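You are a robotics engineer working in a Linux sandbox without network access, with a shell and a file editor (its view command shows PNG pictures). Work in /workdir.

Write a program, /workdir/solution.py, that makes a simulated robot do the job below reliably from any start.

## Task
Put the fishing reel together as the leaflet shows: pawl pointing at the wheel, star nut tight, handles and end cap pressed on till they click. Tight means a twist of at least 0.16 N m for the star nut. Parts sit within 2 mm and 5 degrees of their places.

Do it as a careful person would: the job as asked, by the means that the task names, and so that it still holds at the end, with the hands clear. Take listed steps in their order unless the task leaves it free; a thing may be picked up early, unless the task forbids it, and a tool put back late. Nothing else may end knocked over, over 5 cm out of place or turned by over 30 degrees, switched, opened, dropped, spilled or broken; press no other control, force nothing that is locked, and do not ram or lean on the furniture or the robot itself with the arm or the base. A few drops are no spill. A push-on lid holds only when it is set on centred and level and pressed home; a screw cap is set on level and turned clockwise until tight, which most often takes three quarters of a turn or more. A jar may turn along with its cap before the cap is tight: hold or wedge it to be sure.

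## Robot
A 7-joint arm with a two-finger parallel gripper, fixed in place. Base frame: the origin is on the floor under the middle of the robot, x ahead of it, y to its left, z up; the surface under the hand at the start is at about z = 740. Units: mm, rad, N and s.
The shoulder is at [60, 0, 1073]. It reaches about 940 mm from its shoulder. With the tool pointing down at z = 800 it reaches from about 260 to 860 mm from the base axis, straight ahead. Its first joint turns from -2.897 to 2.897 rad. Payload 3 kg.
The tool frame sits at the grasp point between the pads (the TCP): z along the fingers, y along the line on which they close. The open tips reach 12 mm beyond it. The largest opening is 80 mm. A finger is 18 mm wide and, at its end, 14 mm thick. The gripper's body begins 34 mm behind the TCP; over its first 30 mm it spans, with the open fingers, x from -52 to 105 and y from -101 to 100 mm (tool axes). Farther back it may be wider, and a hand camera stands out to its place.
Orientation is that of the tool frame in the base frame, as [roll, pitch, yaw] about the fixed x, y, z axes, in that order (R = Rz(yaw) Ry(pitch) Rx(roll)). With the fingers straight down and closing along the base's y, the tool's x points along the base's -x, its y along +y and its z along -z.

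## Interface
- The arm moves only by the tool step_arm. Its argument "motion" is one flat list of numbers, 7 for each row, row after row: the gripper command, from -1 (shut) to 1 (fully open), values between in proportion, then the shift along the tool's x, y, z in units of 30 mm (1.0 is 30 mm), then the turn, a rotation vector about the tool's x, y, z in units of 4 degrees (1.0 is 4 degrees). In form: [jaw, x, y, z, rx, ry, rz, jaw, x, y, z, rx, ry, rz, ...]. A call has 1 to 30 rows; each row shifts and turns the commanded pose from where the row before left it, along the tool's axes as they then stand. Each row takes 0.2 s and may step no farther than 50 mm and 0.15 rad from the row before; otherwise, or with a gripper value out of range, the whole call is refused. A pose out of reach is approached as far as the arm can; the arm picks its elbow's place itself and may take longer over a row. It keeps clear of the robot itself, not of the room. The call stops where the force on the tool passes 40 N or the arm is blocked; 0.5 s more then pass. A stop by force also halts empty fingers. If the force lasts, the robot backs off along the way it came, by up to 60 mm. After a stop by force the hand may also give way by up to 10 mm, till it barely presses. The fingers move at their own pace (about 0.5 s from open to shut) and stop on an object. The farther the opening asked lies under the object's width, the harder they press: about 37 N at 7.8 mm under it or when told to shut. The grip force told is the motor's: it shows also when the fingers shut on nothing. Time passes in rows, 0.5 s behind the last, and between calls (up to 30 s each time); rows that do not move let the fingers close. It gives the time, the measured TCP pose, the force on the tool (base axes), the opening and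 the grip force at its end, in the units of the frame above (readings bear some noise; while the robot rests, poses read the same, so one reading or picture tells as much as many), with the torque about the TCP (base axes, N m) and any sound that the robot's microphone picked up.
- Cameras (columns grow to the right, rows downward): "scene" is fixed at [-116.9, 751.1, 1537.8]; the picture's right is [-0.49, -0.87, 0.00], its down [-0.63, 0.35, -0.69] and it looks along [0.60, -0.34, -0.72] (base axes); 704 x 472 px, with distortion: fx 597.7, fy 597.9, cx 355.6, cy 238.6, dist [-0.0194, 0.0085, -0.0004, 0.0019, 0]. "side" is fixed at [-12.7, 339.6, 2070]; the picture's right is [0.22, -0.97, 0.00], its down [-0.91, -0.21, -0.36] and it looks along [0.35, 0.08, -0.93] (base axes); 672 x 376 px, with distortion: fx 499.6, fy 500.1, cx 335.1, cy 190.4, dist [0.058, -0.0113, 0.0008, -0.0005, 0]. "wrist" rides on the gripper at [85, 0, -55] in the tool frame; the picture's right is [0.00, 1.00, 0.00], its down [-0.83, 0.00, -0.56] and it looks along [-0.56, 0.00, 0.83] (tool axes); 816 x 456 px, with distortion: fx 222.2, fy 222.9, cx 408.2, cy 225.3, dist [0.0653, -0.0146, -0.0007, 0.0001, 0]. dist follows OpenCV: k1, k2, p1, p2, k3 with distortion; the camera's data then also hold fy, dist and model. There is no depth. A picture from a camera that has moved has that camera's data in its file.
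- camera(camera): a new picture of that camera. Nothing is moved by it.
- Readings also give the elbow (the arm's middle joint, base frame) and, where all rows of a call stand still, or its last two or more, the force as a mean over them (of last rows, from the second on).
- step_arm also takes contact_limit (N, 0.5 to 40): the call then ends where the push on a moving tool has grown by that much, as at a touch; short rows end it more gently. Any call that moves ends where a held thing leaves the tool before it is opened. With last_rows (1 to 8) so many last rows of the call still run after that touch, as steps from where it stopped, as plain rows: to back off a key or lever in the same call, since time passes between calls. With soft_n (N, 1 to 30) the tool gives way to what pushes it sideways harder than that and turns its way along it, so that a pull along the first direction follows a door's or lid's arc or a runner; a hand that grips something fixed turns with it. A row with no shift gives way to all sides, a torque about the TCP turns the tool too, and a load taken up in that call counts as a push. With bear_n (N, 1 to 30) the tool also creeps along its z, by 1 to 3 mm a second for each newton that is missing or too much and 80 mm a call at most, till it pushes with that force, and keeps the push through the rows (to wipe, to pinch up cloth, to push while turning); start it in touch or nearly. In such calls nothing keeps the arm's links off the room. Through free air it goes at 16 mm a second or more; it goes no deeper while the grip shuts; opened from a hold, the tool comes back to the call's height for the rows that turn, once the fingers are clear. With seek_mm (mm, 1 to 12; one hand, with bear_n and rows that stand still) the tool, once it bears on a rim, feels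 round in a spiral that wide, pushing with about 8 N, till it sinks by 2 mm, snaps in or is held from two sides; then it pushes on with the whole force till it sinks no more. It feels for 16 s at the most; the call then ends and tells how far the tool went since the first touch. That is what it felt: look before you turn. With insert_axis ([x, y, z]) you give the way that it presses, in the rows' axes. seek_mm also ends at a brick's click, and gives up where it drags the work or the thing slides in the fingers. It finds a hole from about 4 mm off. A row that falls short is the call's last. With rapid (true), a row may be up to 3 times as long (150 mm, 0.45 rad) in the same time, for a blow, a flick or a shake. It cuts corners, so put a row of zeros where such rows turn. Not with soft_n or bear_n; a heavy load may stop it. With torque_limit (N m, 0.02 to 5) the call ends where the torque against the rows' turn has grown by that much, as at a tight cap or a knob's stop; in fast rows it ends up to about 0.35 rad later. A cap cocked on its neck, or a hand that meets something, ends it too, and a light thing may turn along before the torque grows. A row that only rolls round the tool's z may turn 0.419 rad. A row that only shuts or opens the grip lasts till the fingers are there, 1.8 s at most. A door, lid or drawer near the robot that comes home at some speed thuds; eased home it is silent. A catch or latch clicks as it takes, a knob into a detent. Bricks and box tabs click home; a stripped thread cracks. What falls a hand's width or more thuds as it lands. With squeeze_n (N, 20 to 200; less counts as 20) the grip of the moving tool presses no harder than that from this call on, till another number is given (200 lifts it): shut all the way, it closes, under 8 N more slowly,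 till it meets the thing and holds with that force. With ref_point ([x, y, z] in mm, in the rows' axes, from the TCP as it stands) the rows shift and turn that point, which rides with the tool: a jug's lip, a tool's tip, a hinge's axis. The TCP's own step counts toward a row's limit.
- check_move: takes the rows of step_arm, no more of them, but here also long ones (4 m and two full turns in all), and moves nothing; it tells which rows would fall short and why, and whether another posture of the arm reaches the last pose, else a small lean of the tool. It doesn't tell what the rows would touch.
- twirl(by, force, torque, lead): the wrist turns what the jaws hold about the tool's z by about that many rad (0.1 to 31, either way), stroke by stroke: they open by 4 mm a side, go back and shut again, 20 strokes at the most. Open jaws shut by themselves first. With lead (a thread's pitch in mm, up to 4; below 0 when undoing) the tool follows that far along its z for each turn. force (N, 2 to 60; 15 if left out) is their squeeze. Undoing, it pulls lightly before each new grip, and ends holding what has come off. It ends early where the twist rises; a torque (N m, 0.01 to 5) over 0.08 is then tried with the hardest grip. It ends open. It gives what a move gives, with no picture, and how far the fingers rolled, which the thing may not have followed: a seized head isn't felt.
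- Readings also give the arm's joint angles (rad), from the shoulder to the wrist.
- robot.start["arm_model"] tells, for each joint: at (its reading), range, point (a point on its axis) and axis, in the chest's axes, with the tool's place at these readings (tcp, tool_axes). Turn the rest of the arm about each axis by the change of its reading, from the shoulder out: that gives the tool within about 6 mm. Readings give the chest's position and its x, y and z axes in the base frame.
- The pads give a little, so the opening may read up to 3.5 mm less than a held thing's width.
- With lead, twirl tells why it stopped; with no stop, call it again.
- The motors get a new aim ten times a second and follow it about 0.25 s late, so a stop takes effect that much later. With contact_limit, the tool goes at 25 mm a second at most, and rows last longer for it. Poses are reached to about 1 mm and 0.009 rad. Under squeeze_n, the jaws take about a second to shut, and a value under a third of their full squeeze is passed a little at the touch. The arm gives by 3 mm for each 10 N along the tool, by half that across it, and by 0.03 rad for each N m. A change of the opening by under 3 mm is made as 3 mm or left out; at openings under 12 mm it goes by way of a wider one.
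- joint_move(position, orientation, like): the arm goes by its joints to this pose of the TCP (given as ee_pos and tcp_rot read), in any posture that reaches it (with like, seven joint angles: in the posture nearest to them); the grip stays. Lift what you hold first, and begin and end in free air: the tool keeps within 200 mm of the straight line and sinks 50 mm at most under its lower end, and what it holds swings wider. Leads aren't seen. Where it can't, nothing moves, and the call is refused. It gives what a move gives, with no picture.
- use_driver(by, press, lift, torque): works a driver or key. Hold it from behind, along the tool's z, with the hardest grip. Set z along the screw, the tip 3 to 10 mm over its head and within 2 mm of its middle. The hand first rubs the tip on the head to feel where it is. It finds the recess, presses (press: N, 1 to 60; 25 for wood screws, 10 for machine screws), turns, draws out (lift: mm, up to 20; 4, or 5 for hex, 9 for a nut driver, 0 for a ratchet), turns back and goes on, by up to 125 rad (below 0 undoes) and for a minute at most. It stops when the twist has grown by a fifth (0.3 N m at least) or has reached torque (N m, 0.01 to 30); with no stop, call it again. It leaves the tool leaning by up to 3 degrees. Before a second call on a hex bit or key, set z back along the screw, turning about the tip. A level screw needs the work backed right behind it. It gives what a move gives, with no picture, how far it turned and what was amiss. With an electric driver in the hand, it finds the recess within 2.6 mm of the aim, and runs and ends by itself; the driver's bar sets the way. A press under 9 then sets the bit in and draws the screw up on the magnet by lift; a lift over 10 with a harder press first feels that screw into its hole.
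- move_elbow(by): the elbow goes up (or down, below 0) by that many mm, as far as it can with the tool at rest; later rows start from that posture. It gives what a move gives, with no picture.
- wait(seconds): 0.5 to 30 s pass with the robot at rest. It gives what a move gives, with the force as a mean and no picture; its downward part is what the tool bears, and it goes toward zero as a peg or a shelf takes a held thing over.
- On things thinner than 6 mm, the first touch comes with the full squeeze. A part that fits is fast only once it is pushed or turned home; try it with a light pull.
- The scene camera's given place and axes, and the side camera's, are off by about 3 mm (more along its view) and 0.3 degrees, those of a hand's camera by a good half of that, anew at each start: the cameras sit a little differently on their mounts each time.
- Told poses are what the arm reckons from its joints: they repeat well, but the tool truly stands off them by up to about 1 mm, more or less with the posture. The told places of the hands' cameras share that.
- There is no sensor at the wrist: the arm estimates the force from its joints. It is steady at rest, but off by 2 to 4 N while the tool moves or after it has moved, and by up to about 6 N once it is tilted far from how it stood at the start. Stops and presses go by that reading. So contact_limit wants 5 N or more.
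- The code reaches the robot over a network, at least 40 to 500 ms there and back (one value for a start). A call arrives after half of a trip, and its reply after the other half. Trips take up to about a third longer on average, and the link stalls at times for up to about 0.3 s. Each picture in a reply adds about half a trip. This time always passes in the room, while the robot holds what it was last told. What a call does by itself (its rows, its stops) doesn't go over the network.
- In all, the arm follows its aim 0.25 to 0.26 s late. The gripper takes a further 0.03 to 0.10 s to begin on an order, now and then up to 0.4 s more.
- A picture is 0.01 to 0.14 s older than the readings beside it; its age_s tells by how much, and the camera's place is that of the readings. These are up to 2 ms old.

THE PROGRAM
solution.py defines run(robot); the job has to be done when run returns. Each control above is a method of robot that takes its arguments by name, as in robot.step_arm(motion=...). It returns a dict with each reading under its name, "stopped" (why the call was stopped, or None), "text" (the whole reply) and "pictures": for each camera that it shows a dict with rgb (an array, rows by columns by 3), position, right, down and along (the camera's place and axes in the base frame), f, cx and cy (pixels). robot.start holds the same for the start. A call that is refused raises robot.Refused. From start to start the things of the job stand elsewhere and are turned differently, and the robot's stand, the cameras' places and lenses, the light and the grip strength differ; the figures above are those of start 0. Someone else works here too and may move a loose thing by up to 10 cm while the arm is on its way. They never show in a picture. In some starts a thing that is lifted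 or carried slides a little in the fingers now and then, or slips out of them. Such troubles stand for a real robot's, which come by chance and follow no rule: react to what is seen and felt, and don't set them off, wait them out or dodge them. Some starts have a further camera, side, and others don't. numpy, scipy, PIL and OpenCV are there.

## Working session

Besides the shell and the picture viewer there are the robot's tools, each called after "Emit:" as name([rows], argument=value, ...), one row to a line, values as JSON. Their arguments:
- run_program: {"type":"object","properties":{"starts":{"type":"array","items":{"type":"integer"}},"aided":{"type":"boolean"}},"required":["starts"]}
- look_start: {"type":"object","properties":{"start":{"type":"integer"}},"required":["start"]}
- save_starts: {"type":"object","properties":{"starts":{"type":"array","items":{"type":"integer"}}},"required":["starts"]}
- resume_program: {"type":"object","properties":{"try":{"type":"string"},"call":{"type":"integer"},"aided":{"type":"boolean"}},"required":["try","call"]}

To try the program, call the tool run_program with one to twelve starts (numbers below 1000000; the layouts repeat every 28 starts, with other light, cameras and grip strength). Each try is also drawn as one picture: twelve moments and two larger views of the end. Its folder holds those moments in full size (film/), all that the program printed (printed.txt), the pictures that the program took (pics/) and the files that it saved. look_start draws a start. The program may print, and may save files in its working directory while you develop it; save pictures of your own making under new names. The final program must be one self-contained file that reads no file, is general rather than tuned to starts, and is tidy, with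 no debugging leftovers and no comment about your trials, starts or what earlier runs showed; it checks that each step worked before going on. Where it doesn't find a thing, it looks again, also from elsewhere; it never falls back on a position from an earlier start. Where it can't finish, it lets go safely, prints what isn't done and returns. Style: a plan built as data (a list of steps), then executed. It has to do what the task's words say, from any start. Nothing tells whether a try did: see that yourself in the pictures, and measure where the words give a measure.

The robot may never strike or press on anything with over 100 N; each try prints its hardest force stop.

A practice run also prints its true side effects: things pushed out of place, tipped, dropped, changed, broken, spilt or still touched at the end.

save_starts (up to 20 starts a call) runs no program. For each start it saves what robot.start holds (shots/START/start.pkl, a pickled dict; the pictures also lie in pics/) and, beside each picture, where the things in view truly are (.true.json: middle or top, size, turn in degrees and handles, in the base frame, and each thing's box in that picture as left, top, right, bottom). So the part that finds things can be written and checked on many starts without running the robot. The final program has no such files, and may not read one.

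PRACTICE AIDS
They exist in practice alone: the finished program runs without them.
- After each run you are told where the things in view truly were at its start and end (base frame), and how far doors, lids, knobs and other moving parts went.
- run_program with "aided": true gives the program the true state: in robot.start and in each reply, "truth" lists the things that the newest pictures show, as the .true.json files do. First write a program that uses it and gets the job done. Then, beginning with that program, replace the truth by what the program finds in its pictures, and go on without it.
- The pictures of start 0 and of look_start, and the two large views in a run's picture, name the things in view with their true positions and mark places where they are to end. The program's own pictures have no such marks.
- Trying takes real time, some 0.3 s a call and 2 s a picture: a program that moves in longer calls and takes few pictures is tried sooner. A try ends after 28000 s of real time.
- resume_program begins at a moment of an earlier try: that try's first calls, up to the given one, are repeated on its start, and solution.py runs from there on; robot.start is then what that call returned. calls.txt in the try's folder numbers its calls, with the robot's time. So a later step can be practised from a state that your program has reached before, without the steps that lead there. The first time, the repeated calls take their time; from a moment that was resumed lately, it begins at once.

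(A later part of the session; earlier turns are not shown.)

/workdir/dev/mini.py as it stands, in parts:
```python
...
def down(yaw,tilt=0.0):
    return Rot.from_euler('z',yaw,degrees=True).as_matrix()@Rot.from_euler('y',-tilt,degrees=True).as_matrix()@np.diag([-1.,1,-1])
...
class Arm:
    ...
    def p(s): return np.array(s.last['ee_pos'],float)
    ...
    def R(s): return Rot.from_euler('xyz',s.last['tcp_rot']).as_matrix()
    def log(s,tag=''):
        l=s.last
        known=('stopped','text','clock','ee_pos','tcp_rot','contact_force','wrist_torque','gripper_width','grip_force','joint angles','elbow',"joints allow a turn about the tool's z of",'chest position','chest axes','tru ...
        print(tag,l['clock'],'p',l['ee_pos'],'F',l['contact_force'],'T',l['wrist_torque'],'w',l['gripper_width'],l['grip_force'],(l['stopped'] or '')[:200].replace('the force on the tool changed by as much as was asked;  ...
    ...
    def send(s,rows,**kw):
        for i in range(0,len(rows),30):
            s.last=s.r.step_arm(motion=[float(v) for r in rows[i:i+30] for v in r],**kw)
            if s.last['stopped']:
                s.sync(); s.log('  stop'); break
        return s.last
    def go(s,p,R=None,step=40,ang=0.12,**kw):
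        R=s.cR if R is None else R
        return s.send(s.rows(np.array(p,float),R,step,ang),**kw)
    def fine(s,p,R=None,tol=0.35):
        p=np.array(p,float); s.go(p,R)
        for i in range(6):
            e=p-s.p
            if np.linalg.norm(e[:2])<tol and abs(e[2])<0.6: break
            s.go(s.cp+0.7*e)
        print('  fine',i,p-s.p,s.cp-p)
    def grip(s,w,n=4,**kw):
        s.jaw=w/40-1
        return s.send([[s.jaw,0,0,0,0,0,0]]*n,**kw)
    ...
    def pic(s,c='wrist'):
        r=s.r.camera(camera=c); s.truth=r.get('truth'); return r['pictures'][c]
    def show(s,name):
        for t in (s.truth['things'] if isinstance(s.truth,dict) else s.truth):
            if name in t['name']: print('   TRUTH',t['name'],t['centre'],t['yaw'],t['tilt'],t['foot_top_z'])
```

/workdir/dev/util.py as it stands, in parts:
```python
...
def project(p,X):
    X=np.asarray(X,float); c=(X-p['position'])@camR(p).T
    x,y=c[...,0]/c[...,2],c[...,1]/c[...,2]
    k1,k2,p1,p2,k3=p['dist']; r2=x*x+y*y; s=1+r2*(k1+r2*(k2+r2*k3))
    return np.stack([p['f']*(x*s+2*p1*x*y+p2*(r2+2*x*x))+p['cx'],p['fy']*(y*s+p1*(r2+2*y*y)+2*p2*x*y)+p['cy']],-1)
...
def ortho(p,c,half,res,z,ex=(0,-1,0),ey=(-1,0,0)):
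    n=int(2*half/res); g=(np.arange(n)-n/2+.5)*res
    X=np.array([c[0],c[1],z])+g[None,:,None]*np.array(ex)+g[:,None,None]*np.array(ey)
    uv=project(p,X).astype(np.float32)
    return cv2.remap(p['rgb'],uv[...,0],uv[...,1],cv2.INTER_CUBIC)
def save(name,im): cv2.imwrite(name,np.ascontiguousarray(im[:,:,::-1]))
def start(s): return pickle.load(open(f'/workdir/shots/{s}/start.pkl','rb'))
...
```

```bash
cd /workdir; d=$(ls -d runs/* | tail -1); echo $d; grep -v -e '  stop' -e '740.0, 240' $d/printed.txt | cut -c1-130
```

```text
runs/007_start27
  fine 5 [-1.   0.  -0.7] [ 0.5 -0.2 -0. ]
off 0 0 85.5 p [699.9, -30.0, 891.2] F [-2.3, -0.6, 1.2] T [0.17, -0.09, 0.09] w 25.2 30.0 stopped in row 5: TOUCH 
   TRUTH ball bearing [701.0, -30.0, 883.0] -90.0 1 [878.0, 887.0]
up 86.7 p [700.5, -29.7, 896.4] F [-1.5, 0.0, -0.5] T [0.15, -0.12, -0.06] w 25.2 29.9  
  fine 2 [ 0.2 -0.2  0.2] [-0.6 -0.4  0.1]
off -0.7 0 91.0 p [699.6, -29.4, 890.8] F [-0.3, 0.0, 1.7] T [0.11, -0.02, 0.05] w 25.2 30.2 stopped in row 5: TOUCH 
   TRUTH ball bearing [701.0, -30.0, 882.0] -90.0 1 [878.0, 886.0]
up 92.2 p [699.2, -29.7, 896.7] F [0.4, 0.8, -1.3] T [0.09, 0.04, -0.09] w 25.2 29.9  
  fine 5 [-0.6  0.2  0.6] [ 0.1  0.8 -0.2]
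off -1.4 0 99.9 p [698.5, -30.0, 891.3] F [-0.2, 0.3, 1.3] T [0.06, 0.01, 0.05] w 25.2 29.7 stopped in row 5: TOUCH 
   TRUTH ball bearing [699.0, -30.0, 883.0] -90.0 1 [878.0, 887.0]
up 101.2 p [698.4, -29.9, 896.1] F [-0.3, -0.8, 0.4] T [0.21, -0.02, -0.09] w 25.2 30.2  
  fine 1 [-0.1 -0.1  0. ] [-0.2 -0.1  0. ]
off 0.7 0 104.5 p [699.8, -30.3, 891.0] F [-0.3, 1.1, 1.9] T [-0.01, 0.04, 0.08] w 25.2 30.3 stopped in row 5: TOUCH 
   TRUTH ball bearing [701.0, -30.0, 882.0] -90.0 2 [878.0, 887.0]
up 105.8 p [700.4, -29.6, 896.7] F [-0.2, 1.1, -0.3] T [0.02, -0.02, 0.01] w 25.2 30.0  
  fine 0 [-0.2  0.  -0.2] [0. 0. 0.]
off -0.7 0.7 108.3 p [699.9, -29.7, 891.2] F [0.1, 0.8, 1.5] T [0.02, 0.0, 0.11] w 25.2 30.1 stopped in row 5: TOUCH 
   TRUTH ball bearing [701.0, -29.0, 882.0] -90.0 2 [878.0, 887.0]
up 109.6 p [700.7, -28.6, 895.9] F [0.1, -1.1, -1.3] T [0.17, -0.06, -0.05] w 25.2 30.0  
  fine 1 [-0.3 -0.1  0.3] [ 0.3 -0.6  0.1]
off -0.7 -0.7 113.0 p [699.8, -30.8, 891.2] F [-0.4, 1.7, 2.5] T [-0.03, 0.02, 0.19] w 25.2 30.3 stopped in row 5: TOUCH 
   TRUTH ball bearing [701.0, -31.0, 883.0] -90.0 2 [878.0, 887.0]
up 114.2 p [699.6, -30.8, 895.9] F [-0.3, 1.4, 0.7] T [-0.06, -0.03, 0.0] w 25.2 29.9  
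  fine 1 [ 0.3 -0.1  0.3] [ 0.3 -0.2  0.2]
z 892 116.8 p [699.2, -30.2, 892.3] F [-0.2, 1.7, 1.7] T [-0.07, -0.04, 0.11] w 25.2 29.7  
z 890 117.6 p [699.0, -30.1, 891.0] F [-0.2, 1.5, 3.7] T [-0.07, 0.0, 0.13] w 25.2 30.3  
z 888 118.5 p [699.0, -30.1, 891.0] F [-2.0, 1.8, 8.5] T [-0.04, 0.0, 0.12] w 25.2 30.0  
z 886 119.3 p [699.2, -30.1, 890.5] F [-2.7, 1.7, 11.5] T [-0.01, -0.02, 0.14] w 25.2 30.1  
z 884 120.2 p [699.4, -30.2, 890.2] F [-4.3, 1.9, 14.5] T [-0.02, 0.0, 0.16] w 25.2 30.4  
z 882 121.0 p [699.8, -30.2, 888.9] F [-4.2, 1.9, 16.3] T [-0.02, 0.04, 0.18] w 25.2 30.3  
z 880 121.9 p [700.0, -30.1, 887.0] F [-4.8, 1.3, 16.4] T [0.07, 0.06, 0.18] w 25.2 29.8  
z 878 122.7 p [699.8, -30.2, 884.8] F [-5.4, 1.6, 17.5] T [0.08, 0.05, 0.18] w 25.2 29.7  
z 876 123.5 p [699.8, -30.1, 882.5] F [-4.8, 0.7, 16.6] T [0.1, 0.07, 0.18] w 25.2 29.7  
z 874 124.4 p [699.8, -30.0, 880.6] F [-4.7, 0.3, 16.6] T [0.12, 0.04, 0.13] w 25.2 30.4  
z 872 125.2 p [699.8, -30.1, 878.3] F [-5.2, 0.3, 16.2] T [0.14, 0.03, 0.13] w 25.2 29.6  
z 870 126.1 p [699.8, -29.9, 877.2] F [-5.8, 0.3, 16.0] T [0.17, 0.0, 0.18] w 25.2 30.2  
   TRUTH ball bearing [700.0, -30.0, 869.0] -90.0 5 [864.0, 875.0]
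```

```bash
cd /workdir; cat > dev/e4.py <<'E'
S=np.array([700.,-30,878])
def run(robot):
    a=Arm(robot)
    a.fine([699.3,-30,896])
    for z in range(888,843,-4):
        a.go([*a.cp[:2],z],step=2); a.log(f'z {z}')
        if z%8==0: a.pic(); a.show('bearing')
    a.grip(36); a.log('open')
    for i in range(5):
        a.pic(); a.show('bearing'); robot.wait(seconds=2)
    a.go([700,-30,900]); a.pic()
E
cat dev/mini.py dev/e4.py > solution.py
```

```text
(no output)
```

Emit:
resume_program(try="006_start27", call=65, aided=true)

```text
start 27: the program ran to its end; ended at 116 s after 38 calls; force stops 0; side effects: none; picture: runs/008_start27/film.png
truly, at the start (base frame, mm): toothed click wheel middle [645.0, 200.0, 745.0], turned 18.0 degrees; ball bearing middle [740.0, 240.0, 759.0], turned -90.0 degrees; wooden spool middle [747.0, -220.0, 763.0], turned 58.0 degrees; ball bearing middle [740.0, 140.0, 759.0], turned -90.0 degrees; leather drag washer middle [740.0, 190.0, 757.0], turned -90.0 degrees; black drag collar middle [437.0, 178.0, 744.0], turned 38.0 degrees; red pawl middle [506.0, 68.0, 746.0], turned 111.0 degrees; star nut middle [646.0, 119.0, 746.0], turned 0.0 degrees; brass end cap middle [574.0, -88.0, 749.0], turned -52.0 degrees; cream handle middle [561.0, -232.0, 751.0], turned 12.0 degrees; cream handle middle [493.0, -254.0, 751.0], turned -177.0 degrees
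truly, at the end (base frame, mm): toothed click wheel middle [700.0, -30.0, 785.0], turned 20.0 degrees; ball bearing middle [740.0, 240.0, 759.0], turned -90.0 degrees; wooden spool middle [747.0, -220.0, 763.0], turned 58.0 degrees; ball bearing middle [701.0, -30.0, 845.0], turned -90.0 degrees; leather drag washer middle [740.0, 190.0, 757.0], turned -90.0 degrees; black drag collar middle [437.0, 178.0, 744.0], turned 38.0 degrees; red pawl middle [700.0, -64.0, 782.0], turned -87.0 degrees; star nut middle [646.0, 119.0, 746.0], turned 0.0 degrees; brass end cap middle [574.0, -88.0, 749.0], turned -52.0 degrees; cream handle middle [561.0, -232.0, 751.0], turned 12.0 degrees; cream handle middle [493.0, -254.0, 751.0], turned -177.0 degrees; reel leaflet middle [964.0, -13.0, 873.0], turned -90.0 degrees
, -30.0, 882.0] -90.0 0 [878.0, 886.0]
z 884 86.7 p [699.7, -29.9, 888.9] F [-6.0, 0.6, 12.0] T [0.07, -0.07, 0.12] w 25.2 30.6  
z 880 87.8 p [699.9, -30.3, 886.7] F [-7.0, 0.4, 15.4] T [0.08, -0.05, 0.12] w 25.2 30.2  
   TRUTH ball bearing [740.0, 240.0, 759.0] -90.0 0 [755.0, 763.0]
   TRUTH ball bearing [701.0, -30.0, 878.0] -90.0 0 [874.0, 882.0]
z 876 89.0 p [699.8, -29.9, 883.8] F [-4.9, 0.3, 16.5] T [0.02, -0.12, 0.17] w 25.2 29.8  
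z 872 90.1 p [700.0, -30.0, 879.8] F [-4.5, 0.5, 18.2] T [0.05, 0.02, 0.13] w 25.2 29.9  
   TRUTH ball bearing [740.0, 240.0, 759.0] -90.0 0 [755.0, 763.0]
   TRUTH ball bearing [701.0, -30.0, 872.0] -90.0 0 [868.0, 876.0]
z 868 91.3 p [700.0, -30.0, 876.3] F [-4.3, -0.4, 17.5] T [0.17, 0.01, 0.13] w 25.2 29.5  
z 864 92.4 p [700.1, -30.2, 871.8] F [-4.2, 0.3, 16.2] T [0.09, 0.0, 0.11] w 25.2 30.0  
   TRUTH ball bearing [740.0, 240.0, 759.0] -90.0 0 [755.0, 763.0]
   TRUTH ball bearing [701.0, -30.0, 864.0] -90.0 0 [860.0, 868.0]
z 860 93.6 p [700.0, -30.2, 867.1] F [-2.2, 0.8, 16.4] T [0.15, -0.06, 0.11] w 25.2 30.0  
z 856 94.7 p [700.2, -30.0, 863.7] F [-2.6, 0.9, 17.3] T [0.09, -0.09, 0.1] w 25.2 30.2  
   TRUTH ball bearing [740.0, 240.0, 759.0] -90.0 0 [755.0, 763.0]
   TRUTH ball bearing [701.0, -30.0, 856.0] -90.0 1 [852.0, 861.0]
z 852 96.0 p [699.8, -30.0, 859.8] F [-3.1, 0.5, 17.2] T [0.16, -0.12, 0.12] w 25.2 29.7  
z 848 97.0 p [700.3, -30.1, 855.8] F [-2.8, 0.5, 16.2] T [0.18, -0.1, 0.09] w 25.2 30.0  
   TRUTH ball bearing [740.0, 240.0, 759.0] -90.0 0 [755.0, 763.0]
   TRUTH ball bearing [701.0, -30.0, 849.0] -90.0 1 [845.0, 853.0]
z 844 98.2 p [700.0, -29.9, 851.9] F [-2.4, 0.5, 17.8] T [0.19, -0.03, 0.11] w 25.2 30.1  
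open 100.1 p [700.0, -30.0, 851.8] F [-0.2, -0.4, 2.8] T [0.21, -0.06, 0.1] w 36.0 0.1  {'mean force': [-0.16, -0.36, 2.83]}
   TRUTH ball bearing [740.0, 240.0, 759.0] -90.0 0 [755.0, 763.0]
   TRUTH ball bearing [701.0, -30.0, 845.0] -90.0 1 [841.0, 849.0]
   TRUTH ball bearing [740.0, 240.0, 759.0] -90.0 0 [755.0, 763.0]
   TRUTH ball bearing [701.0, -30.0, 845.0] -90.0 1 [841.0, 849.0]
   TRUTH ball bearing [740.0, 240.0, 759.0] -90.0 0 [755.0, 763.0]
   TRUTH ball bearing [701.0, -30.0, 845.0] -90.0 1 [841.0, 849.0]
   TRUTH ball bearing [740.0, 240.0, 759.0] -90.0 0 [755.0, 763.0]
   TRUTH ball bearing [701.0, -30.0, 845.0] -90.0 1 [841.0, 849.0]
   TRUTH ball bearing [740.0, 240.0, 759.0] -90.0 0 [755.0, 763.0]
   TRUTH ball bearing [701.0, -30.0, 845.0] -90.0 1 [841.0, 849.0]
```

```bash
cd /workdir; d=$(ls -d runs/* | tail -1); echo $d; grep -v -e '  stop' -e '740.0, 240' $d/printed.txt | cut -c1-130 | head -16; ls $d/pics | grep png | tr '\n' ' '
```

```text
runs/008_start27
  fine 5 [ 0.3 -0.8 -0.6] [-0.2 -0.2  0.4]
z 888 85.5 p [699.4, -29.6, 890.6] F [-4.3, 0.0, 6.7] T [0.08, -0.21, 0.11] w 25.2 29.8  
   TRUTH ball bearing [700.0, -30.0, 882.0] -90.0 0 [878.0, 886.0]
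z 884 86.7 p [699.7, -29.9, 888.9] F [-6.0, 0.6, 12.0] T [0.07, -0.07, 0.12] w 25.2 30.6  
z 880 87.8 p [699.9, -30.3, 886.7] F [-7.0, 0.4, 15.4] T [0.08, -0.05, 0.12] w 25.2 30.2  
   TRUTH ball bearing [701.0, -30.0, 878.0] -90.0 0 [874.0, 882.0]
z 876 89.0 p [699.8, -29.9, 883.8] F [-4.9, 0.3, 16.5] T [0.02, -0.12, 0.17] w 25.2 29.8  
z 872 90.1 p [700.0, -30.0, 879.8] F [-4.5, 0.5, 18.2] T [0.05, 0.02, 0.13] w 25.2 29.9  
   TRUTH ball bearing [701.0, -30.0, 872.0] -90.0 0 [868.0, 876.0]
z 868 91.3 p [700.0, -30.0, 876.3] F [-4.3, -0.4, 17.5] T [0.17, 0.01, 0.13] w 25.2 29.5  
z 864 92.4 p [700.1, -30.2, 871.8] F [-4.2, 0.3, 16.2] T [0.09, 0.0, 0.11] w 25.2 30.0  
   TRUTH ball bearing [701.0, -30.0, 864.0] -90.0 0 [860.0, 868.0]
z 860 93.6 p [700.0, -30.2, 867.1] F [-2.2, 0.8, 16.4] T [0.15, -0.06, 0.11] w 25.2 30.0  
z 856 94.7 p [700.2, -30.0, 863.7] F [-2.6, 0.9, 17.3] T [0.09, -0.09, 0.1] w 25.2 30.2  
   TRUTH ball bearing [701.0, -30.0, 856.0] -90.0 1 [852.0, 861.0]
z 852 96.0 p [699.8, -30.0, 859.8] F [-3.1, 0.5, 17.2] T [0.16, -0.12, 0.12] w 25.2 29.7  
080_wrist.png 090_wrist.png 093_wrist.png 097_wrist.png 100_wrist.png 104_wrist.png 107_wrist.png 111_wrist.png 113_wrist.png 116_wrist.png 118_wrist.png 121_wrist.png 124_wrist.png 
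```

```bash
cd /workdir; cat > /tmp/a.py <<'E'
import sys; sys.path.insert(0,'dev')
from util import *
from scipy.spatial.transform import Rotation as Rot
out=[]
c=[]
for s in range(40):
    st=start(s); p=st['pictures']['scene']; T=np.array(st['ee_pos']); d=T-p['position']; d/=np.linalg.norm(d)
    uv=project(p,T+[0,0,130]); uv2=project(p,T)
    if 0<uv[0]<704 and 0<uv[1]<472 and 30<uv2[0]<670: c.append((-abs(d[1]),s))
print(sorted(c)[:6])
for _,s in sorted(c)[:3]:
    st=start(s); p=st['pictures']['scene']; T=np.array(st['ee_pos'])
    im=ortho(p,T[:2],130,0.5,T[2]+70,ex=(-1,0,0),ey=(0,0,-1)).copy()
    for x in range(-120,121,20): cv2.line(im,(260+2*x,0),(260+2*x,520),(255,0,0) if x==0 else (0,120,255),1)
    for z in range(-40,200,20): cv2.line(im,(0,400-2*z),(520,400-2*z),(255,0,0) if z==0 else (0,120,255),1)
    out.append(im)
save('viz/a.png',np.hstack(out))
E
python3 /tmp/a.py
```

```text
[(np.float64(-0.9320159281192688), 23), (np.float64(-0.9220354844976628), 14), (np.float64(-0.8957859541632006), 8), (np.float64(-0.8836523961238553), 33), (np.float64(-0.8767215074897283), 17), (np.float64(-0.8675481826207327), 31)]
```

View /workdir/viz/a.png

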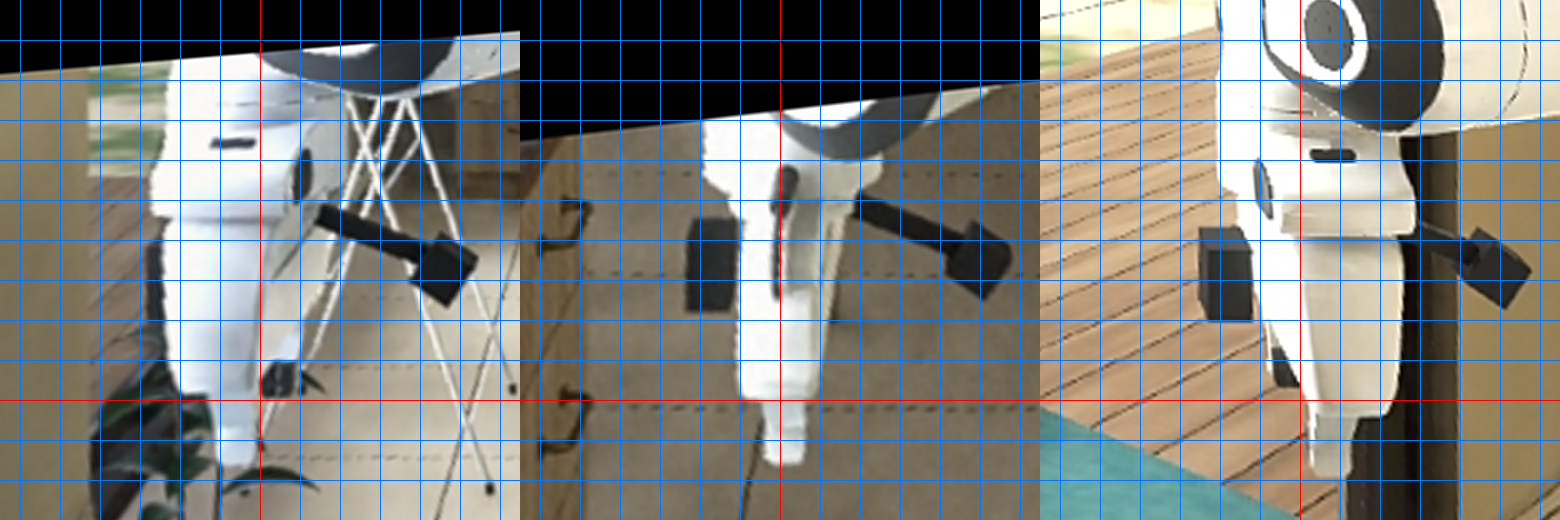

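```bash
cd /workdir; tail -2 runs/008_start27/calls.txt; cat > dev/e5.py <<'E'
S=np.array([700.,-30,880])
def pick(a,p,R,w):
    p=np.array(p,float)
    a.go([*a.p[:2],960]); a.go([*p[:2],960],R); a.grip(w+16,1); a.fine(p+UP*22); a.pic(); a.go(p,step=8); a.grip(0); a.log('held'); a.pic(); a.go([*p[:2],960])
def thread(a,name,hang,R,low,w,lim=8):
    a.go([*S[:2],960],R); a.fine(S+UP*(hang+4)); a.pic(); a.show(name)
    a.go([*a.cp[:2],low],step=3,contact_limit=lim); a.log('low'); a.pic(); a.show(name)
    a.grip(w+10); a.log('open'); a.go([*a.cp[:2],915]); a.pic(); a.show(name)
def run(robot):
    a=Arm(robot)
    a.go([700,-30,930]); a.go([690,-30,930],down(90)); R=down(170,-47); a.go([690,-30,930],R); a.log('tilted'); print(a.last['joint angles']); a.pic()
    a.grip(15)
    back=-R[:,2]*[1,1,0]; back/=np.linalg.norm(back)
    p=S+back*2.6
    a.go(p+back*25+UP*20);a.go(p+back*25-UP*10); a.fine([*p[:2],849+15+5]); a.pic()
    for z in range(860,800,-6):
        a.go([*a.cp[:2],z],step=3); a.log(f'z {z}')
    a.pic(); a.show('bearing')
    a.go([*a.cp[:2],790],step=2,contact_limit=12); a.log('end');a.pic(); a.show('bearing')
    a.go(a.p+UP*10); a.go(a.cp+back*30); a.pic(); a.go([*a.cp[:2],960]); a.go(a.cp,down(90))
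    pick(a,[747,-220,788],down(58),40)
    thread(a,'spool',48,down(90),835,40)
    pick(a,[740,240,755+14],down(0),26)
    thread(a,'bearing',14,down(0),846,26,32)
    pick(a,[740,190,755+11],down(0),30)
    thread(a,'washer',11,down(0),848,30)
    pick(a,[437,178,753.5],down(0),34)
    thread(a,'collar',13.5,down(0),848,34)
    pick(a,[646,119,753.5],down(0),44)
    a.go([*S[:2],960],down(0)); a.fine(S+UP*(13.5+4)); a.pic(); a.show('nut')
    a.go([*a.cp[:2],860],step=3,contact_limit=6); a.log('low'); a.pic(); a.show('nut')
E
cat dev/mini.py dev/e5.py > solution.py; cat > dev/pr.sh <<'E'
#!/bin/bash
d=$(ls -d /workdir/runs/* | tail -1); echo $d; grep -v -e '  stop' -e '740.0, 240' -e '  fine' $d/printed.txt | sed -e "s/{'mean force.*//" | cut -c1-${1:-140}; ls $d/pics | grep png | sed 's/_wrist.png//' | tr '\n' ' '
E
chmod +x dev/pr.sh
```

```text
102 115.4 s step_arm
103 115.6 s camera
```

Emit:
resume_program(try="008_start27", call=103, aided=true)

```text
start 27: the program ran to its end; ended at 285 s after 152 calls; force stops 0; side effects: rl star is still touched; picture: runs/009_start27/film.png
truly, at the start (base frame, mm): toothed click wheel middle [645.0, 200.0, 745.0], turned 18.0 degrees; ball bearing middle [740.0, 240.0, 759.0], turned -90.0 degrees; wooden spool middle [747.0, -220.0, 763.0], turned 58.0 degrees; ball bearing middle [740.0, 140.0, 759.0], turned -90.0 degrees; leather drag washer middle [740.0, 190.0, 757.0], turned -90.0 degrees; black drag collar middle [437.0, 178.0, 744.0], turned 38.0 degrees; red pawl middle [506.0, 68.0, 746.0], turned 111.0 degrees; star nut middle [646.0, 119.0, 746.0], turned 0.0 degrees; brass end cap middle [574.0, -88.0, 749.0], turned -52.0 degrees; cream handle middle [561.0, -232.0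, 751.0], turned 12.0 degrees; cream handle middle [493.0, -254.0, 751.0], turned -177.0 degrees
truly, at the end (base frame, mm): toothed click wheel middle [700.0, -30.0, 785.0], turned 20.0 degrees; ball bearing middle [701.0, -30.0, 858.0], turned -90.0 degrees; wooden spool middle [747.0, -220.0, 763.0], turned 58.0 degrees; ball bearing middle [700.0, -30.0, 815.0], turned -90.0 degrees; leather drag washer middle [699.0, -30.0, 864.0], turned -87.0 degrees; black drag collar middle [701.0, -30.0, 871.0], turned 45.0 degrees; red pawl middle [700.0, -64.0, 782.0], turned -87.0 degrees; star nut middle [700.0, -30.0, 882.0], turned 0.0 degrees; brass end cap middle [574.0, -88.0, 749.0], turned -52.0 degrees; cream handle middle [561.0, -232.0, 751.0], turned 12.0 degrees; cream handle middle [493.0, -254.0, 751.0], turned -177.0 degrees; reel leaflet middle [964.0, -13.0, 873.0], turned -90.0 degrees
UCH 
   TRUTH ball bearing [701.0, -30.0, 858.0] -90.0 1 [854.0, 862.0]
   TRUTH ball bearing [700.0, -30.0, 815.0] -90.0 9 [808.0, 821.0]
open 212.9 p [700.3, -30.0, 861.6] F [-0.5, 2.1, 1.2] T [-0.09, -0.1, 0.07] w 36.0 0.0  {'mean force': [-0.8, 2.07, 2.03]}
   TRUTH ball bearing [701.0, -30.0, 858.0] -90.0 1 [854.0, 862.0]
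   TRUTH ball bearing [700.0, -30.0, 815.0] -90.0 9 [808.0, 821.0]
  fine 3 [-0.3  0.   0.1] [2.2 0.8 2.3]
held 225.9 p [737.4, 188.9, 764.2] F [-0.5, 1.1, 1.0] T [-0.05, 0.06, 0.1] w 29.0 29.6  {'mean force': [-0.47, 1.1, 0.97]}
  fine 4 [ 0.2 -0.2 -0.3] [1.5 0.5 0.4]
   TRUTH leather drag washer [702.0, -30.0, 888.0] -90.0 0 [886.0, 890.0]
  stop 237.5 p [699.5, -29.7, 888.6] F [-0.3, 1.5, 0.5] T [-0.1, -0.04, -0.01] w 29.0 30.3 stopped in row 5: TOUCH 
low 237.5 p [699.5, -29.7, 888.6] F [-0.3, 1.5, 0.5] T [-0.1, -0.04, -0.01] w 29.0 30.3 stopped in row 5: TOUCH 
   TRUTH leather drag washer [702.0, -30.0, 882.0] -91.0 17 [875.0, 888.0]
open 239.4 p [699.6, -29.7, 888.5] F [-0.3, 1.6, 0.5] T [-0.13, -0.03, -0.01] w 40.0 0.1  {'mean force': [-0.31, 1.55, 0.45]}
   TRUTH leather drag washer [699.0, -30.0, 864.0] -87.0 1 [862.0, 866.0]
  fine 1 [-0.1 -0.2  0.2] [ 0.5  0.3 -0.4]
held 250.7 p [436.5, 177.6, 754.5] F [-0.2, 0.7, 0.8] T [0.05, 0.0, 0.03] w 32.8 29.7  {'mean force': [-0.24, 0.62, 1.16]}
  fine 1 [-0.3 -0.1  0.1] [ 0.2 -0.4 -0.1]
   TRUTH black drag collar [701.0, -30.0, 888.0] 45.0 0 [883.0, 892.0]
  stop 261.1 p [699.6, -30.3, 880.3] F [-1.5, 0.0, 1.5] T [0.1, -0.08, 0.04] w 32.2 29.3 stopped in row 8: TOUCH 
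low 261.1 p [699.6, -30.3, 880.3] F [-1.5, 0.0, 1.5] T [0.1, -0.08, 0.04] w 32.2 29.3 stopped in row 8: TOUCH 
   TRUTH black drag collar [700.0, -30.0, 871.0] 45.0 0 [866.0, 875.0]
open 262.8 p [699.6, -30.2, 880.3] F [-0.9, -0.1, 1.2] T [0.11, -0.08, 0.04] w 44.4 0.0  {'mean force': [-1.0, 0.0, 1.22]}
   TRUTH black drag collar [701.0, -30.0, 871.0] 45.0 0 [866.0, 875.0]
  fine 5 [0.1 0.4 0.5] [0.  0.1 0. ]
held 277.2 p [646.6, 119.1, 753.3] F [0.1, 1.2, -0.3] T [0.04, 0.11, -0.05] w 42.6 29.7  {'mean force': [0.12, 1.5, -0.16]}
  fine 1 [-0.1 -0.3  0. ] [ 0.  -0.3  0.4]
   TRUTH star nut [699.0, -29.0, 891.0] 0.0 0 [884.0, 897.0]
  stop 284.8 p [700.6, -30.4, 888.5] F [-1.2, 1.7, 2.7] T [-0.17, -0.1, 0.04] w 42.6 29.8 stopped in row 6: TOUCH 
low 284.8 p [700.6, -30.4, 888.5] F [-1.2, 1.7, 2.7] T [-0.17, -0.1, 0.04] w 42.6 29.8 stopped in row 6: TOUCH 
   TRUTH star nut [700.0, -30.0, 882.0] 0.0 0 [875.0, 888.0]
```

```bash
cd /workdir; dev/pr.sh | head -36;  dev/pr.sh | tail -1
```

```text
/workdir/runs/009_start27
tilted 124.1 p [689.6, -30.0, 930.3] F [-2.4, 1.6, 1.3] T [0.23, -0.02, -0.08] w 79.8 0.0  
[0.642, 0.522, -0.791, 2.332, -0.419, -0.442, -2.431]
z 860 132.9 p [697.7, -29.6, 863.3] F [-0.7, 0.1, 9.3] T [0.38, 0.1, 0.04] w 14.8 0.0  
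z 854 134.0 p [699.1, -29.2, 861.6] F [1.1, -0.5, 17.0] T [0.34, -0.05, 0.06] w 14.8 0.0  
z 848 135.0 p [699.0, -28.6, 856.7] F [1.1, -0.1, 18.1] T [0.3, -0.16, 0.1] w 14.8 0.0  
z 842 136.0 p [698.9, -29.7, 851.1] F [-0.9, 0.6, 18.5] T [0.28, -0.21, 0.06] w 14.8 0.1  
z 836 137.1 p [699.4, -28.7, 844.4] F [2.2, 1.7, 14.0] T [0.11, -0.07, -0.01] w 14.8 0.0  
z 830 138.1 p [699.6, -28.9, 840.8] F [1.1, 1.9, 17.8] T [0.13, -0.05, 0.01] w 14.8 0.4  
z 824 139.2 p [700.2, -29.2, 840.2] F [1.0, 1.7, 18.0] T [0.1, -0.06, -0.04] w 14.8 0.6  {'out of reach, approached as far as the arm can': 
z 818 140.2 p [700.5, -29.1, 835.9] F [0.6, -0.2, 18.7] T [0.21, -0.01, 0.1] w 14.8 0.0  
z 812 141.1 p [700.5, -29.2, 835.8] F [0.4, 0.3, 18.7] T [0.23, -0.01, 0.11] w 14.8 0.5  {'out of reach, approached as far as the arm can': 
z 806 142.1 p [700.6, -28.8, 833.9] F [0.5, 1.4, 21.0] T [0.15, -0.05, 0.04] w 14.8 0.6  
   TRUTH ball bearing [700.0, -30.0, 816.0] -90.0 9 [809.0, 822.0]
end 143.2 p [700.4, -29.1, 832.9] F [1.3, 0.2, 19.1] T [0.23, -0.12, 0.09] w 14.8 0.5  {'out of reach, approached as far as the arm can': 'r
   TRUTH ball bearing [700.0, -30.0, 815.0] -90.0 9 [808.0, 821.0]
held 164.5 p [747.8, -219.4, 821.3] F [-1.4, 1.5, -0.4] T [-0.01, -0.07, -0.18] w 0.0 23.4  
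   TRUTH wooden spool [747.0, -220.0, 763.0] 58.0 0 [740.0, 787.0]
low 178.2 p [699.3, -30.4, 892.1] F [-2.9, 0.8, 1.5] T [0.12, -0.13, 0.13] w 0.0 23.0 stopped in row 16: TOUCH 
   TRUTH wooden spool [747.0, -220.0, 763.0] 58.0 0 [740.0, 787.0]
open 180.1 p [699.4, -30.3, 892.1] F [-1.8, 0.6, 0.6] T [0.14, -0.13, 0.15] w 49.6 0.0  
   TRUTH wooden spool [747.0, -220.0, 763.0] 58.0 0 [740.0, 787.0]
held 196.5 p [741.0, 239.8, 767.8] F [-0.8, 0.0, 0.6] T [0.14, -0.11, -0.02] w 25.2 30.0  
   TRUTH ball bearing [699.0, -30.0, 889.0] -90.0 0 [885.0, 893.0]
   TRUTH ball bearing [700.0, -30.0, 815.0] -90.0 9 [808.0, 821.0]
low 211.1 p [701.7, -30.2, 862.1] F [-2.5, 2.3, 5.3] T [-0.02, -0.15, 0.09] w 25.2 30.4 stopped in row 18: TOUCH 
   TRUTH ball bearing [701.0, -30.0, 858.0] -90.0 1 [854.0, 862.0]
   TRUTH ball bearing [700.0, -30.0, 815.0] -90.0 9 [808.0, 821.0]
open 212.9 p [700.3, -30.0, 861.6] F [-0.5, 2.1, 1.2] T [-0.09, -0.1, 0.07] w 36.0 0.0  
   TRUTH ball bearing [701.0, -30.0, 858.0] -90.0 1 [854.0, 862.0]
   TRUTH ball bearing [700.0, -30.0, 815.0] -90.0 9 [808.0, 821.0]
held 225.9 p [737.4, 188.9, 764.2] F [-0.5, 1.1, 1.0] T [-0.05, 0.06, 0.1] w 29.0 29.6  
   TRUTH leather drag washer [702.0, -30.0, 888.0] -90.0 0 [886.0, 890.0]
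low 237.5 p [699.5, -29.7, 888.6] F [-0.3, 1.5, 0.5] T [-0.1, -0.04, -0.01] w 29.0 30.3 stopped in row 5: TOUCH 
   TRUTH leather drag washer [702.0, -30.0, 882.0] -91.0 17 [875.0, 888.0]
open 239.4 p [699.6, -29.7, 888.5] F [-0.3, 1.6, 0.5] T [-0.13, -0.03, -0.01] w 40.0 0.1  
125 130 139 152 154 157 172 175 186 189 192 204 207 218 221 224 233 236 245 247 250 257 260 265 268 271 282 286 291 293 
```

```bash
cd /workdir; sed -n '12,32p' runs/009_start27/printed.txt | grep -v TRUTH | cut -c1-420; cat > dev/e6.py <<'E'
def run(robot):
    a=Arm(robot)
    a.go([700,-30,960],down(0))
    def rows(poses):
        out=[];p0,R0=a.cp,a.cR
        for p,R in poses:
            p=np.array(p,float)
            out+=[1,*(R0.T@(p-p0)/30),*(np.degrees(Rot.from_matrix(R0.T@R).as_rotvec())/4)]; p0,R0=p,R
        return [float(v) for v in out]
    for yaw in (170,140,120,90,60,-90,-120):
        t=time.time()
        r=robot.check_move(motion=rows([([700,-30,960],down(yaw/2)),([700,-30,960],down(yaw)),([700,-30,960],down(yaw,-47)),([700,-30,810],down(yaw,-47))]))
        print(yaw,round(time.time()-t,2),r['text'] if yaw!=170 and yaw!=90 else r)
E
cat dev/mini.py dev/e6.py > solution.py
```

```text
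z 812 141.1 p [700.5, -29.2, 835.8] F [0.4, 0.3, 18.7] T [0.23, -0.01, 0.11] w 14.8 0.5  {'out of reach, approached as far as the arm can': 'row 1 (row 1: joint 6 at its end (1 is at the shoulder); short by 5.0 mm and 0.0 rad)'}
z 806 142.1 p [700.6, -28.8, 833.9] F [0.5, 1.4, 21.0] T [0.15, -0.05, 0.04] w 14.8 0.6  
end 143.2 p [700.4, -29.1, 832.9] F [1.3, 0.2, 19.1] T [0.23, -0.12, 0.09] w 14.8 0.5  {'out of reach, approached as far as the arm can': 'row 1 (row 1: joint 6 at its end (1 is at the shoulder); short by 4.0 mm and 0.0 rad)'}
  fine 5 [ 0.3 -0.6 -0.8] [ -0.4  -0.1 -32.8]
held 164.5 p [747.8, -219.4, 821.3] F [-1.4, 1.5, -0.4] T [-0.01, -0.07, -0.18] w 0.0 23.4  {'mean force': [-1.31, 1.48, -0.39]}
  fine 5 [-0.2  0.1 -0.3] [ -2.4  -1.3 -32.5]
  stop 178.2 p [699.3, -30.4, 892.1] F [-2.9, 0.8, 1.5] T [0.12, -0.13, 0.13] w 0.0 23.0 stopped in row 16: TOUCH 
low 178.2 p [699.3, -30.4, 892.1] F [-2.9, 0.8, 1.5] T [0.12, -0.13, 0.13] w 0.0 23.0 stopped in row 16: TOUCH 
open 180.1 p [699.4, -30.3, 892.1] F [-1.8, 0.6, 0.6] T [0.14, -0.13, 0.15] w 49.6 0.0  {'mean force': [-1.84, 0.64, 0.58]}
  fine 5 [ 0.2 -0.1  0.8] [-0.8 -0.3  0.4]
held 196.5 p [741.0, 239.8, 767.8] F [-0.8, 0.0, 0.6] T [0.14, -0.11, -0.02] w 25.2 30.0  {'mean force': [-0.8, -0.03, 0.66]}
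  fine 5 [-0.4 -0.1  0.6] [-0.3 -0.3  0.3]
```

Emit:
run_program(starts=[27], aided=true)

```text
start 27: the program ran to its end; ended at 5 s after 8 calls; force stops 0; side effects: none; picture: runs/010_start27/film.png
truly, at the start (base frame, mm): toothed click wheel middle [645.0, 200.0, 745.0], turned 18.0 degrees; ball bearing middle [740.0, 240.0, 759.0], turned -90.0 degrees; wooden spool middle [747.0, -220.0, 763.0], turned 58.0 degrees; ball bearing middle [740.0, 140.0, 759.0], turned -90.0 degrees; leather drag washer middle [740.0, 190.0, 757.0], turned -90.0 degrees; black drag collar middle [437.0, 178.0, 744.0], turned 38.0 degrees; red pawl middle [506.0, 68.0, 746.0], turned 111.0 degrees; star nut middle [646.0, 119.0, 746.0], turned 0.0 degrees; brass end cap middle [574.0, -88.0, 749.0], turned -52.0 degrees; cream handle middle [561.0, -232.0, 751.0], turned 12.0 degrees; cream handle middle [493.0, -254.0, 751.0], turned -177.0 degrees
truly, at the end (base frame, mm): toothed click wheel middle [645.0, 200.0, 745.0], turned 18.0 degrees; ball bearing middle [740.0, 240.0, 759.0], turned -90.0 degrees; wooden spool middle [747.0, -220.0, 763.0], turned 58.0 degrees; ball bearing middle [740.0, 140.0, 759.0], turned -90.0 degrees; leather drag washer middle [740.0, 190.0, 757.0], turned -90.0 degrees; black drag collar middle [437.0, 178.0, 744.0], turned 38.0 degrees; red pawl middle [506.0, 68.0, 746.0], turned 111.0 degrees; star nut middle [646.0, 119.0, 746.0], turned 0.0 degrees; brass end cap middle [574.0, -88.0, 749.0], turned -52.0 degrees; cream handle middle [561.0, -232.0, 751.0], turned 12.0 degrees; cream handle middle [493.0, -254.0, 751.0], turned -177.0 degrees; reel leaflet middle [964.0, -13.0, 873.0], turned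 -90.0 degrees
8.0], 'yaw': -52.0, 'tilt': 0, 'foot_top_z': [740.0, 758.0]}, {'name': 'cream handle', 'centre': [561.0, -232.0, 751.0], 'size': [23.0, 23.0, 31.0], 'yaw': 12.0, 'tilt': 88, 'foot_top_z': [739.0, 763.0]}, {'name': 'cream handle', 'centre': [493.0, -254.0, 751.0], 'size': [23.0, 23.0, 31.0], 'yaw': -177.0, 'tilt': 88, 'foot_top_z': [739.0, 763.0]}, {'name': 'reel leaflet', 'centre': [964.0, -13.0, 873.0], 'size': [420.0, 193.0, 265.0], 'yaw': -90.0, 'tilt': 0, 'foot_top_z': [740.0, 1005.0]}], 'pictures': {}}
140 0.15 every row is in reach
120 0.14 every row is in reach
90 0.14 {'stopped': None, 'text': 'every row is in reach', 'every row is in reach': '', 'truth': [{'name': 'toothed click wheel', 'centre': [645.0, 200.0, 745.0], 'size': [37.0, 37.0, 10.0], 'yaw': 18.0, 'tilt': 0, 'foot_top_z': [740.0, 750.0]}, {'name': 'ball bearing', 'centre': [740.0, 240.0, 759.0], 'size': [26.0, 26.0, 8.0], 'yaw': -90.0, 'tilt': 0, 'foot_top_z': [755.0, 763.0]}, {'name': 'wooden spool', 'centre': [747.0, -220.0, 763.0], 'size': [140.0, 140.0, 47.0], 'yaw': 58.0, 'tilt': 0, 'foot_top_z': [740.0, 787.0]}, {'name': 'ball bearing', 'centre': [740.0, 140.0, 759.0], 'size': [26.0, 26.0, 8.0], 'yaw': -90.0, 'tilt': 0, 'foot_top_z': [755.0, 763.0]}, {'name': 'leather drag washer', 'centre': [740.0, 190.0, 757.0], 'size': [30.0, 30.0, 4.0], 'yaw': -90.0, 'tilt': 0, 'foot_top_z': [755.0, 759.0]}, {'name': 'black drag collar', 'centre': [437.0, 178.0, 744.0], 'size': [34.0, 34.0, 9.0], 'yaw': 38.0, 'tilt': 0, 'foot_top_z': [740.0, 749.0]}, {'name': 'red pawl', 'centre': [506.0, 68.0, 746.0], 'size': [27.0, 14.0, 12.0], 'yaw': 111.0, 'tilt': 0, 'foot_top_z': [740.0, 752.0]}, {'name': 'star nut', 'centre': [646.0, 119.0, 746.0], 'size': [48.0, 44.0, 13.0], 'yaw': 0.0, 'tilt': 0, 'foot_top_z':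 [740.0, 753.0]}, {'name': 'brass end cap', 'centre': [574.0, -88.0, 749.0], 'size': [18.0, 18.0, 18.0], 'yaw': -52.0, 'tilt': 0, 'foot_top_z': [740.0, 758.0]}, {'name': 'cream handle', 'centre': [561.0, -232.0, 751.0], 'size': [23.0, 23.0, 31.0], 'yaw': 12.0, 'tilt': 88, 'foot_top_z': [739.0, 763.0]}, {'name': 'cream handle', 'centre': [493.0, -254.0, 751.0], 'size': [23.0, 23.0, 31.0], 'yaw': -177.0, 'tilt': 88, 'foot_top_z': [739.0, 763.0]}, {'name': 'reel leaflet', 'centre': [964.0, -13.0, 873.0], 'size': [420.0, 193.0, 265.0], 'yaw': -90.0, 'tilt': 0, 'foot_top_z': [740.0, 1005.0]}], 'pictures': {}}
60 0.14 every row is in reach
-90 0.15 every row is in reach
-120 0.17 every row is in reach
```

```bash
cd /workdir; dev/pr.sh 900
```

```text
/workdir/runs/010_start27
140 0.15 every row is in reach
120 0.14 every row is in reach
60 0.14 every row is in reach
-90 0.15 every row is in reach
-120 0.17 every row is in reach
000_scene.png 000_side.png 000 
```

```bash
cd /workdir; head -1 runs/010_start27/printed.txt | cut -c1-500; python3 - <<'E'
s=open('dev/mini.py').read()
s=s.replace("            if s.last['stopped']:\n","            if s.last['stopped'] or 'out of reach' in s.last['text']:\n")
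open('dev/mini.py','w').write(s)
s=open('dev/e5.py').read()
s=s.replace("R=down(170,-47)","R=down(100,-47)").replace("range(860,800,-6)","range(860,810,-8)")
s=s.replace("""    thread(a,'bearing',14,down(0),846,26,32)
""","""    thread(a,'bearing',14,down(0),875,26,20)
    a.grip(15); a.fine([700,-30,895]); a.go([*a.cp[:2],846],step=3,contact_limit=30); a.log('pushed'); a.pic(); a.show('bearing'); a.go([*a.cp[:2],915]); a.pic()
""").replace("[740,190,755+11]","[740,190,755+12.5]").replace("'washer',11","'washer',12.5")
open('dev/e5.py','w').write(s)
E
cat dev/mini.py dev/e5.py > solution.py
```

```text
170 0.61 {'stopped': None, 'text': 'every row is in reach', 'every row is in reach': '', 'truth': [{'name': 'toothed click wheel', 'centre': [645.0, 200.0, 745.0], 'size': [37.0, 37.0, 10.0], 'yaw': 18.0, 'tilt': 0, 'foot_top_z': [740.0, 750.0]}, {'name': 'ball bearing', 'centre': [740.0, 240.0, 759.0], 'size': [26.0, 26.0, 8.0], 'yaw': -90.0, 'tilt': 0, 'foot_top_z': [755.0, 763.0]}, {'name': 'wooden spool', 'centre': [747.0, -220.0, 763.0], 'size': [140.0, 140.0, 47.0], 'yaw': 58.0, 'tilt': 0,
```

Emit:
resume_program(try="008_start27", call=103, aided=true)

```text
start 27: the program ran to its end; ended at 301 s after 158 calls; force stops 2, the hardest at 46 N; side effects: none; picture: runs/011_start27/film.png
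truly, at the start (base frame, mm): toothed click wheel middle [645.0, 200.0, 745.0], turned 18.0 degrees; ball bearing middle [740.0, 240.0, 759.0], turned -90.0 degrees; wooden spool middle [747.0, -220.0, 763.0], turned 58.0 degrees; ball bearing middle [740.0, 140.0, 759.0], turned -90.0 degrees; leather drag washer middle [740.0, 190.0, 757.0], turned -90.0 degrees; black drag collar middle [437.0, 178.0, 744.0], turned 38.0 degrees; red pawl middle [506.0, 68.0, 746.0], turned 111.0 degrees; star nut middle [646.0, 119.0, 746.0], turned 0.0 degrees; brass end cap middle [574.0, -88.0, 749.0], turned -52.0 degrees; cream handle middle [561.0, -232.0, 751.0], turned 12.0 degrees; cream handle middle [493.0, -254.0, 751.0], turned -177.0 degrees
truly, at the end (base frame, mm): toothed click wheel middle [700.0, -30.0, 785.0], turned 20.0 degrees; ball bearing middle [700.0, -30.0, 841.0], turned -90.0 degrees; wooden spool middle [700.0, -31.0, 818.0], turned 91.0 degrees; ball bearing middle [700.0, -31.0, 794.0], turned -91.0 degrees; black drag collar middle [700.0, -30.0, 853.0], turned 38.0 degrees; red pawl middle [700.0, -64.0, 782.0], turned -87.0 degrees; star nut middle [646.0, 119.0, 746.0], turned 0.0 degrees; brass end cap middle [574.0, -88.0, 749.0], turned -52.0 degrees; cream handle middle [561.0, -232.0, 751.0], turned 12.0 degrees; cream handle middle [493.0, -254.0, 751.0], turned -177.0 degrees; reel leaflet middle [964.0, -13.0, 873.0], turned -90.0 degrees
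1] T [0.15, -0.07, 0.0] w 29.0 29.8  {'mean force': [-0.25, 0.62, 0.11]}
  fine 5 [ 0.4 -1.2 -0.5] [0.  0.8 0.6]
   TRUTH leather drag washer [701.0, -29.0, 887.0] -90.0 0 [885.0, 889.0]
  stop 242.6 p [699.7, -29.6, 855.8] F [0.0, 1.7, 1.3] T [-0.09, -0.08, 0.06] w 29.0 29.8 stopped in row 17: TOUCH 
low 242.6 p [699.7, -29.6, 855.8] F [0.0, 1.7, 1.3] T [-0.09, -0.08, 0.06] w 29.0 29.8 stopped in row 17: TOUCH 
   TRUTH leather drag washer [701.0, -30.0, 846.0] -90.0 0 [844.0, 849.0]
open 244.4 p [699.7, -29.6, 855.9] F [0.2, 1.7, 0.9] T [-0.09, -0.08, 0.08] w 40.0 0.2  {'mean force': [0.14, 1.71, 0.97]}
   TRUTH leather drag washer [701.0, -30.0, 846.0] -90.0 0 [844.0, 849.0]
  fine 0 [ 0.1  0.2 -0.5] [0. 0. 0.]
held 255.0 p [436.7, 178.0, 754.4] F [-0.9, 0.7, 1.3] T [0.07, -0.06, -0.03] w 32.8 29.9  {'mean force': [-0.91, 0.77, 1.35]}
  fine 5 [0.7 0.4 1.1] [ 0.1 -0.4 -0.1]
   TRUTH black drag collar [700.0, -30.0, 887.0] 39.0 0 [882.0, 891.0]
  stop 271.1 p [699.8, -30.2, 868.2] F [-1.3, 1.5, 0.4] T [-0.12, -0.08, -0.02] w 32.5 30.0 stopped in row 12: TOUCH 
low 271.1 p [699.8, -30.2, 868.2] F [-1.3, 1.5, 0.4] T [-0.12, -0.08, -0.02] w 32.5 30.0 stopped in row 12: TOUCH 
   TRUTH black drag collar [701.0, -30.0, 858.0] 39.0 1 [854.0, 863.0]
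open 272.9 p [699.8, -30.2, 868.1] F [-1.0, 1.3, 0.4] T [-0.13, -0.07, -0.01] w 43.5 0.0  {'mean force': [-1.04, 1.31, 0.43]}
   TRUTH black drag collar [700.0, -30.0, 853.0] 38.0 0 [848.0, 858.0]
  stop 279.6 p [645.2, 119.6, 784.0] F [-2.2, 2.2, 2.1] T [-0.21, -0.15, -0.19] w 59.7 0.1 stopped in row 5: the force on the tool passed its limit at 46 N (the readings are from after the stop); the commanded pose is now the measured one 
  fine 5 [-0.4  0.8 -1.5] [-2.5 -0.9 -8.4]
  stop 286.1 p [648.5, 120.3, 767.9] F [-1.0, 0.4, 0.4] T [0.08, -0.03, -0.04] w 59.7 0.1 stopped in row 2: the force on the tool passed its limit at 40 N (the readings are from after the stop); the commanded pose is now the measured one 
held 288.0 p [648.3, 121.9, 767.6] F [-0.7, 2.0, -0.7] T [-0.09, -0.09, -0.12] w 0.0 21.0  {'mean force': [-0.89, 2.15, -0.88]}
  fine 5 [ 0.3 -0.2  0.2] [-1.6  0.5  2.7]
   TRUTH star nut [646.0, 119.0, 746.0] 0.0 0 [740.0, 753.0]
  stop 300.7 p [699.9, -29.6, 892.1] F [-1.8, 0.5, 1.2] T [0.13, -0.2, 0.08] w 0.0 20.0 stopped in row 4: TOUCH 
low 300.7 p [699.9, -29.6, 892.1] F [-1.8, 0.5, 1.2] T [0.13, -0.2, 0.08] w 0.0 20.0 stopped in row 4: TOUCH 
   TRUTH star nut [646.0, 119.0, 746.0] 0.0 0 [740.0, 753.0]
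```

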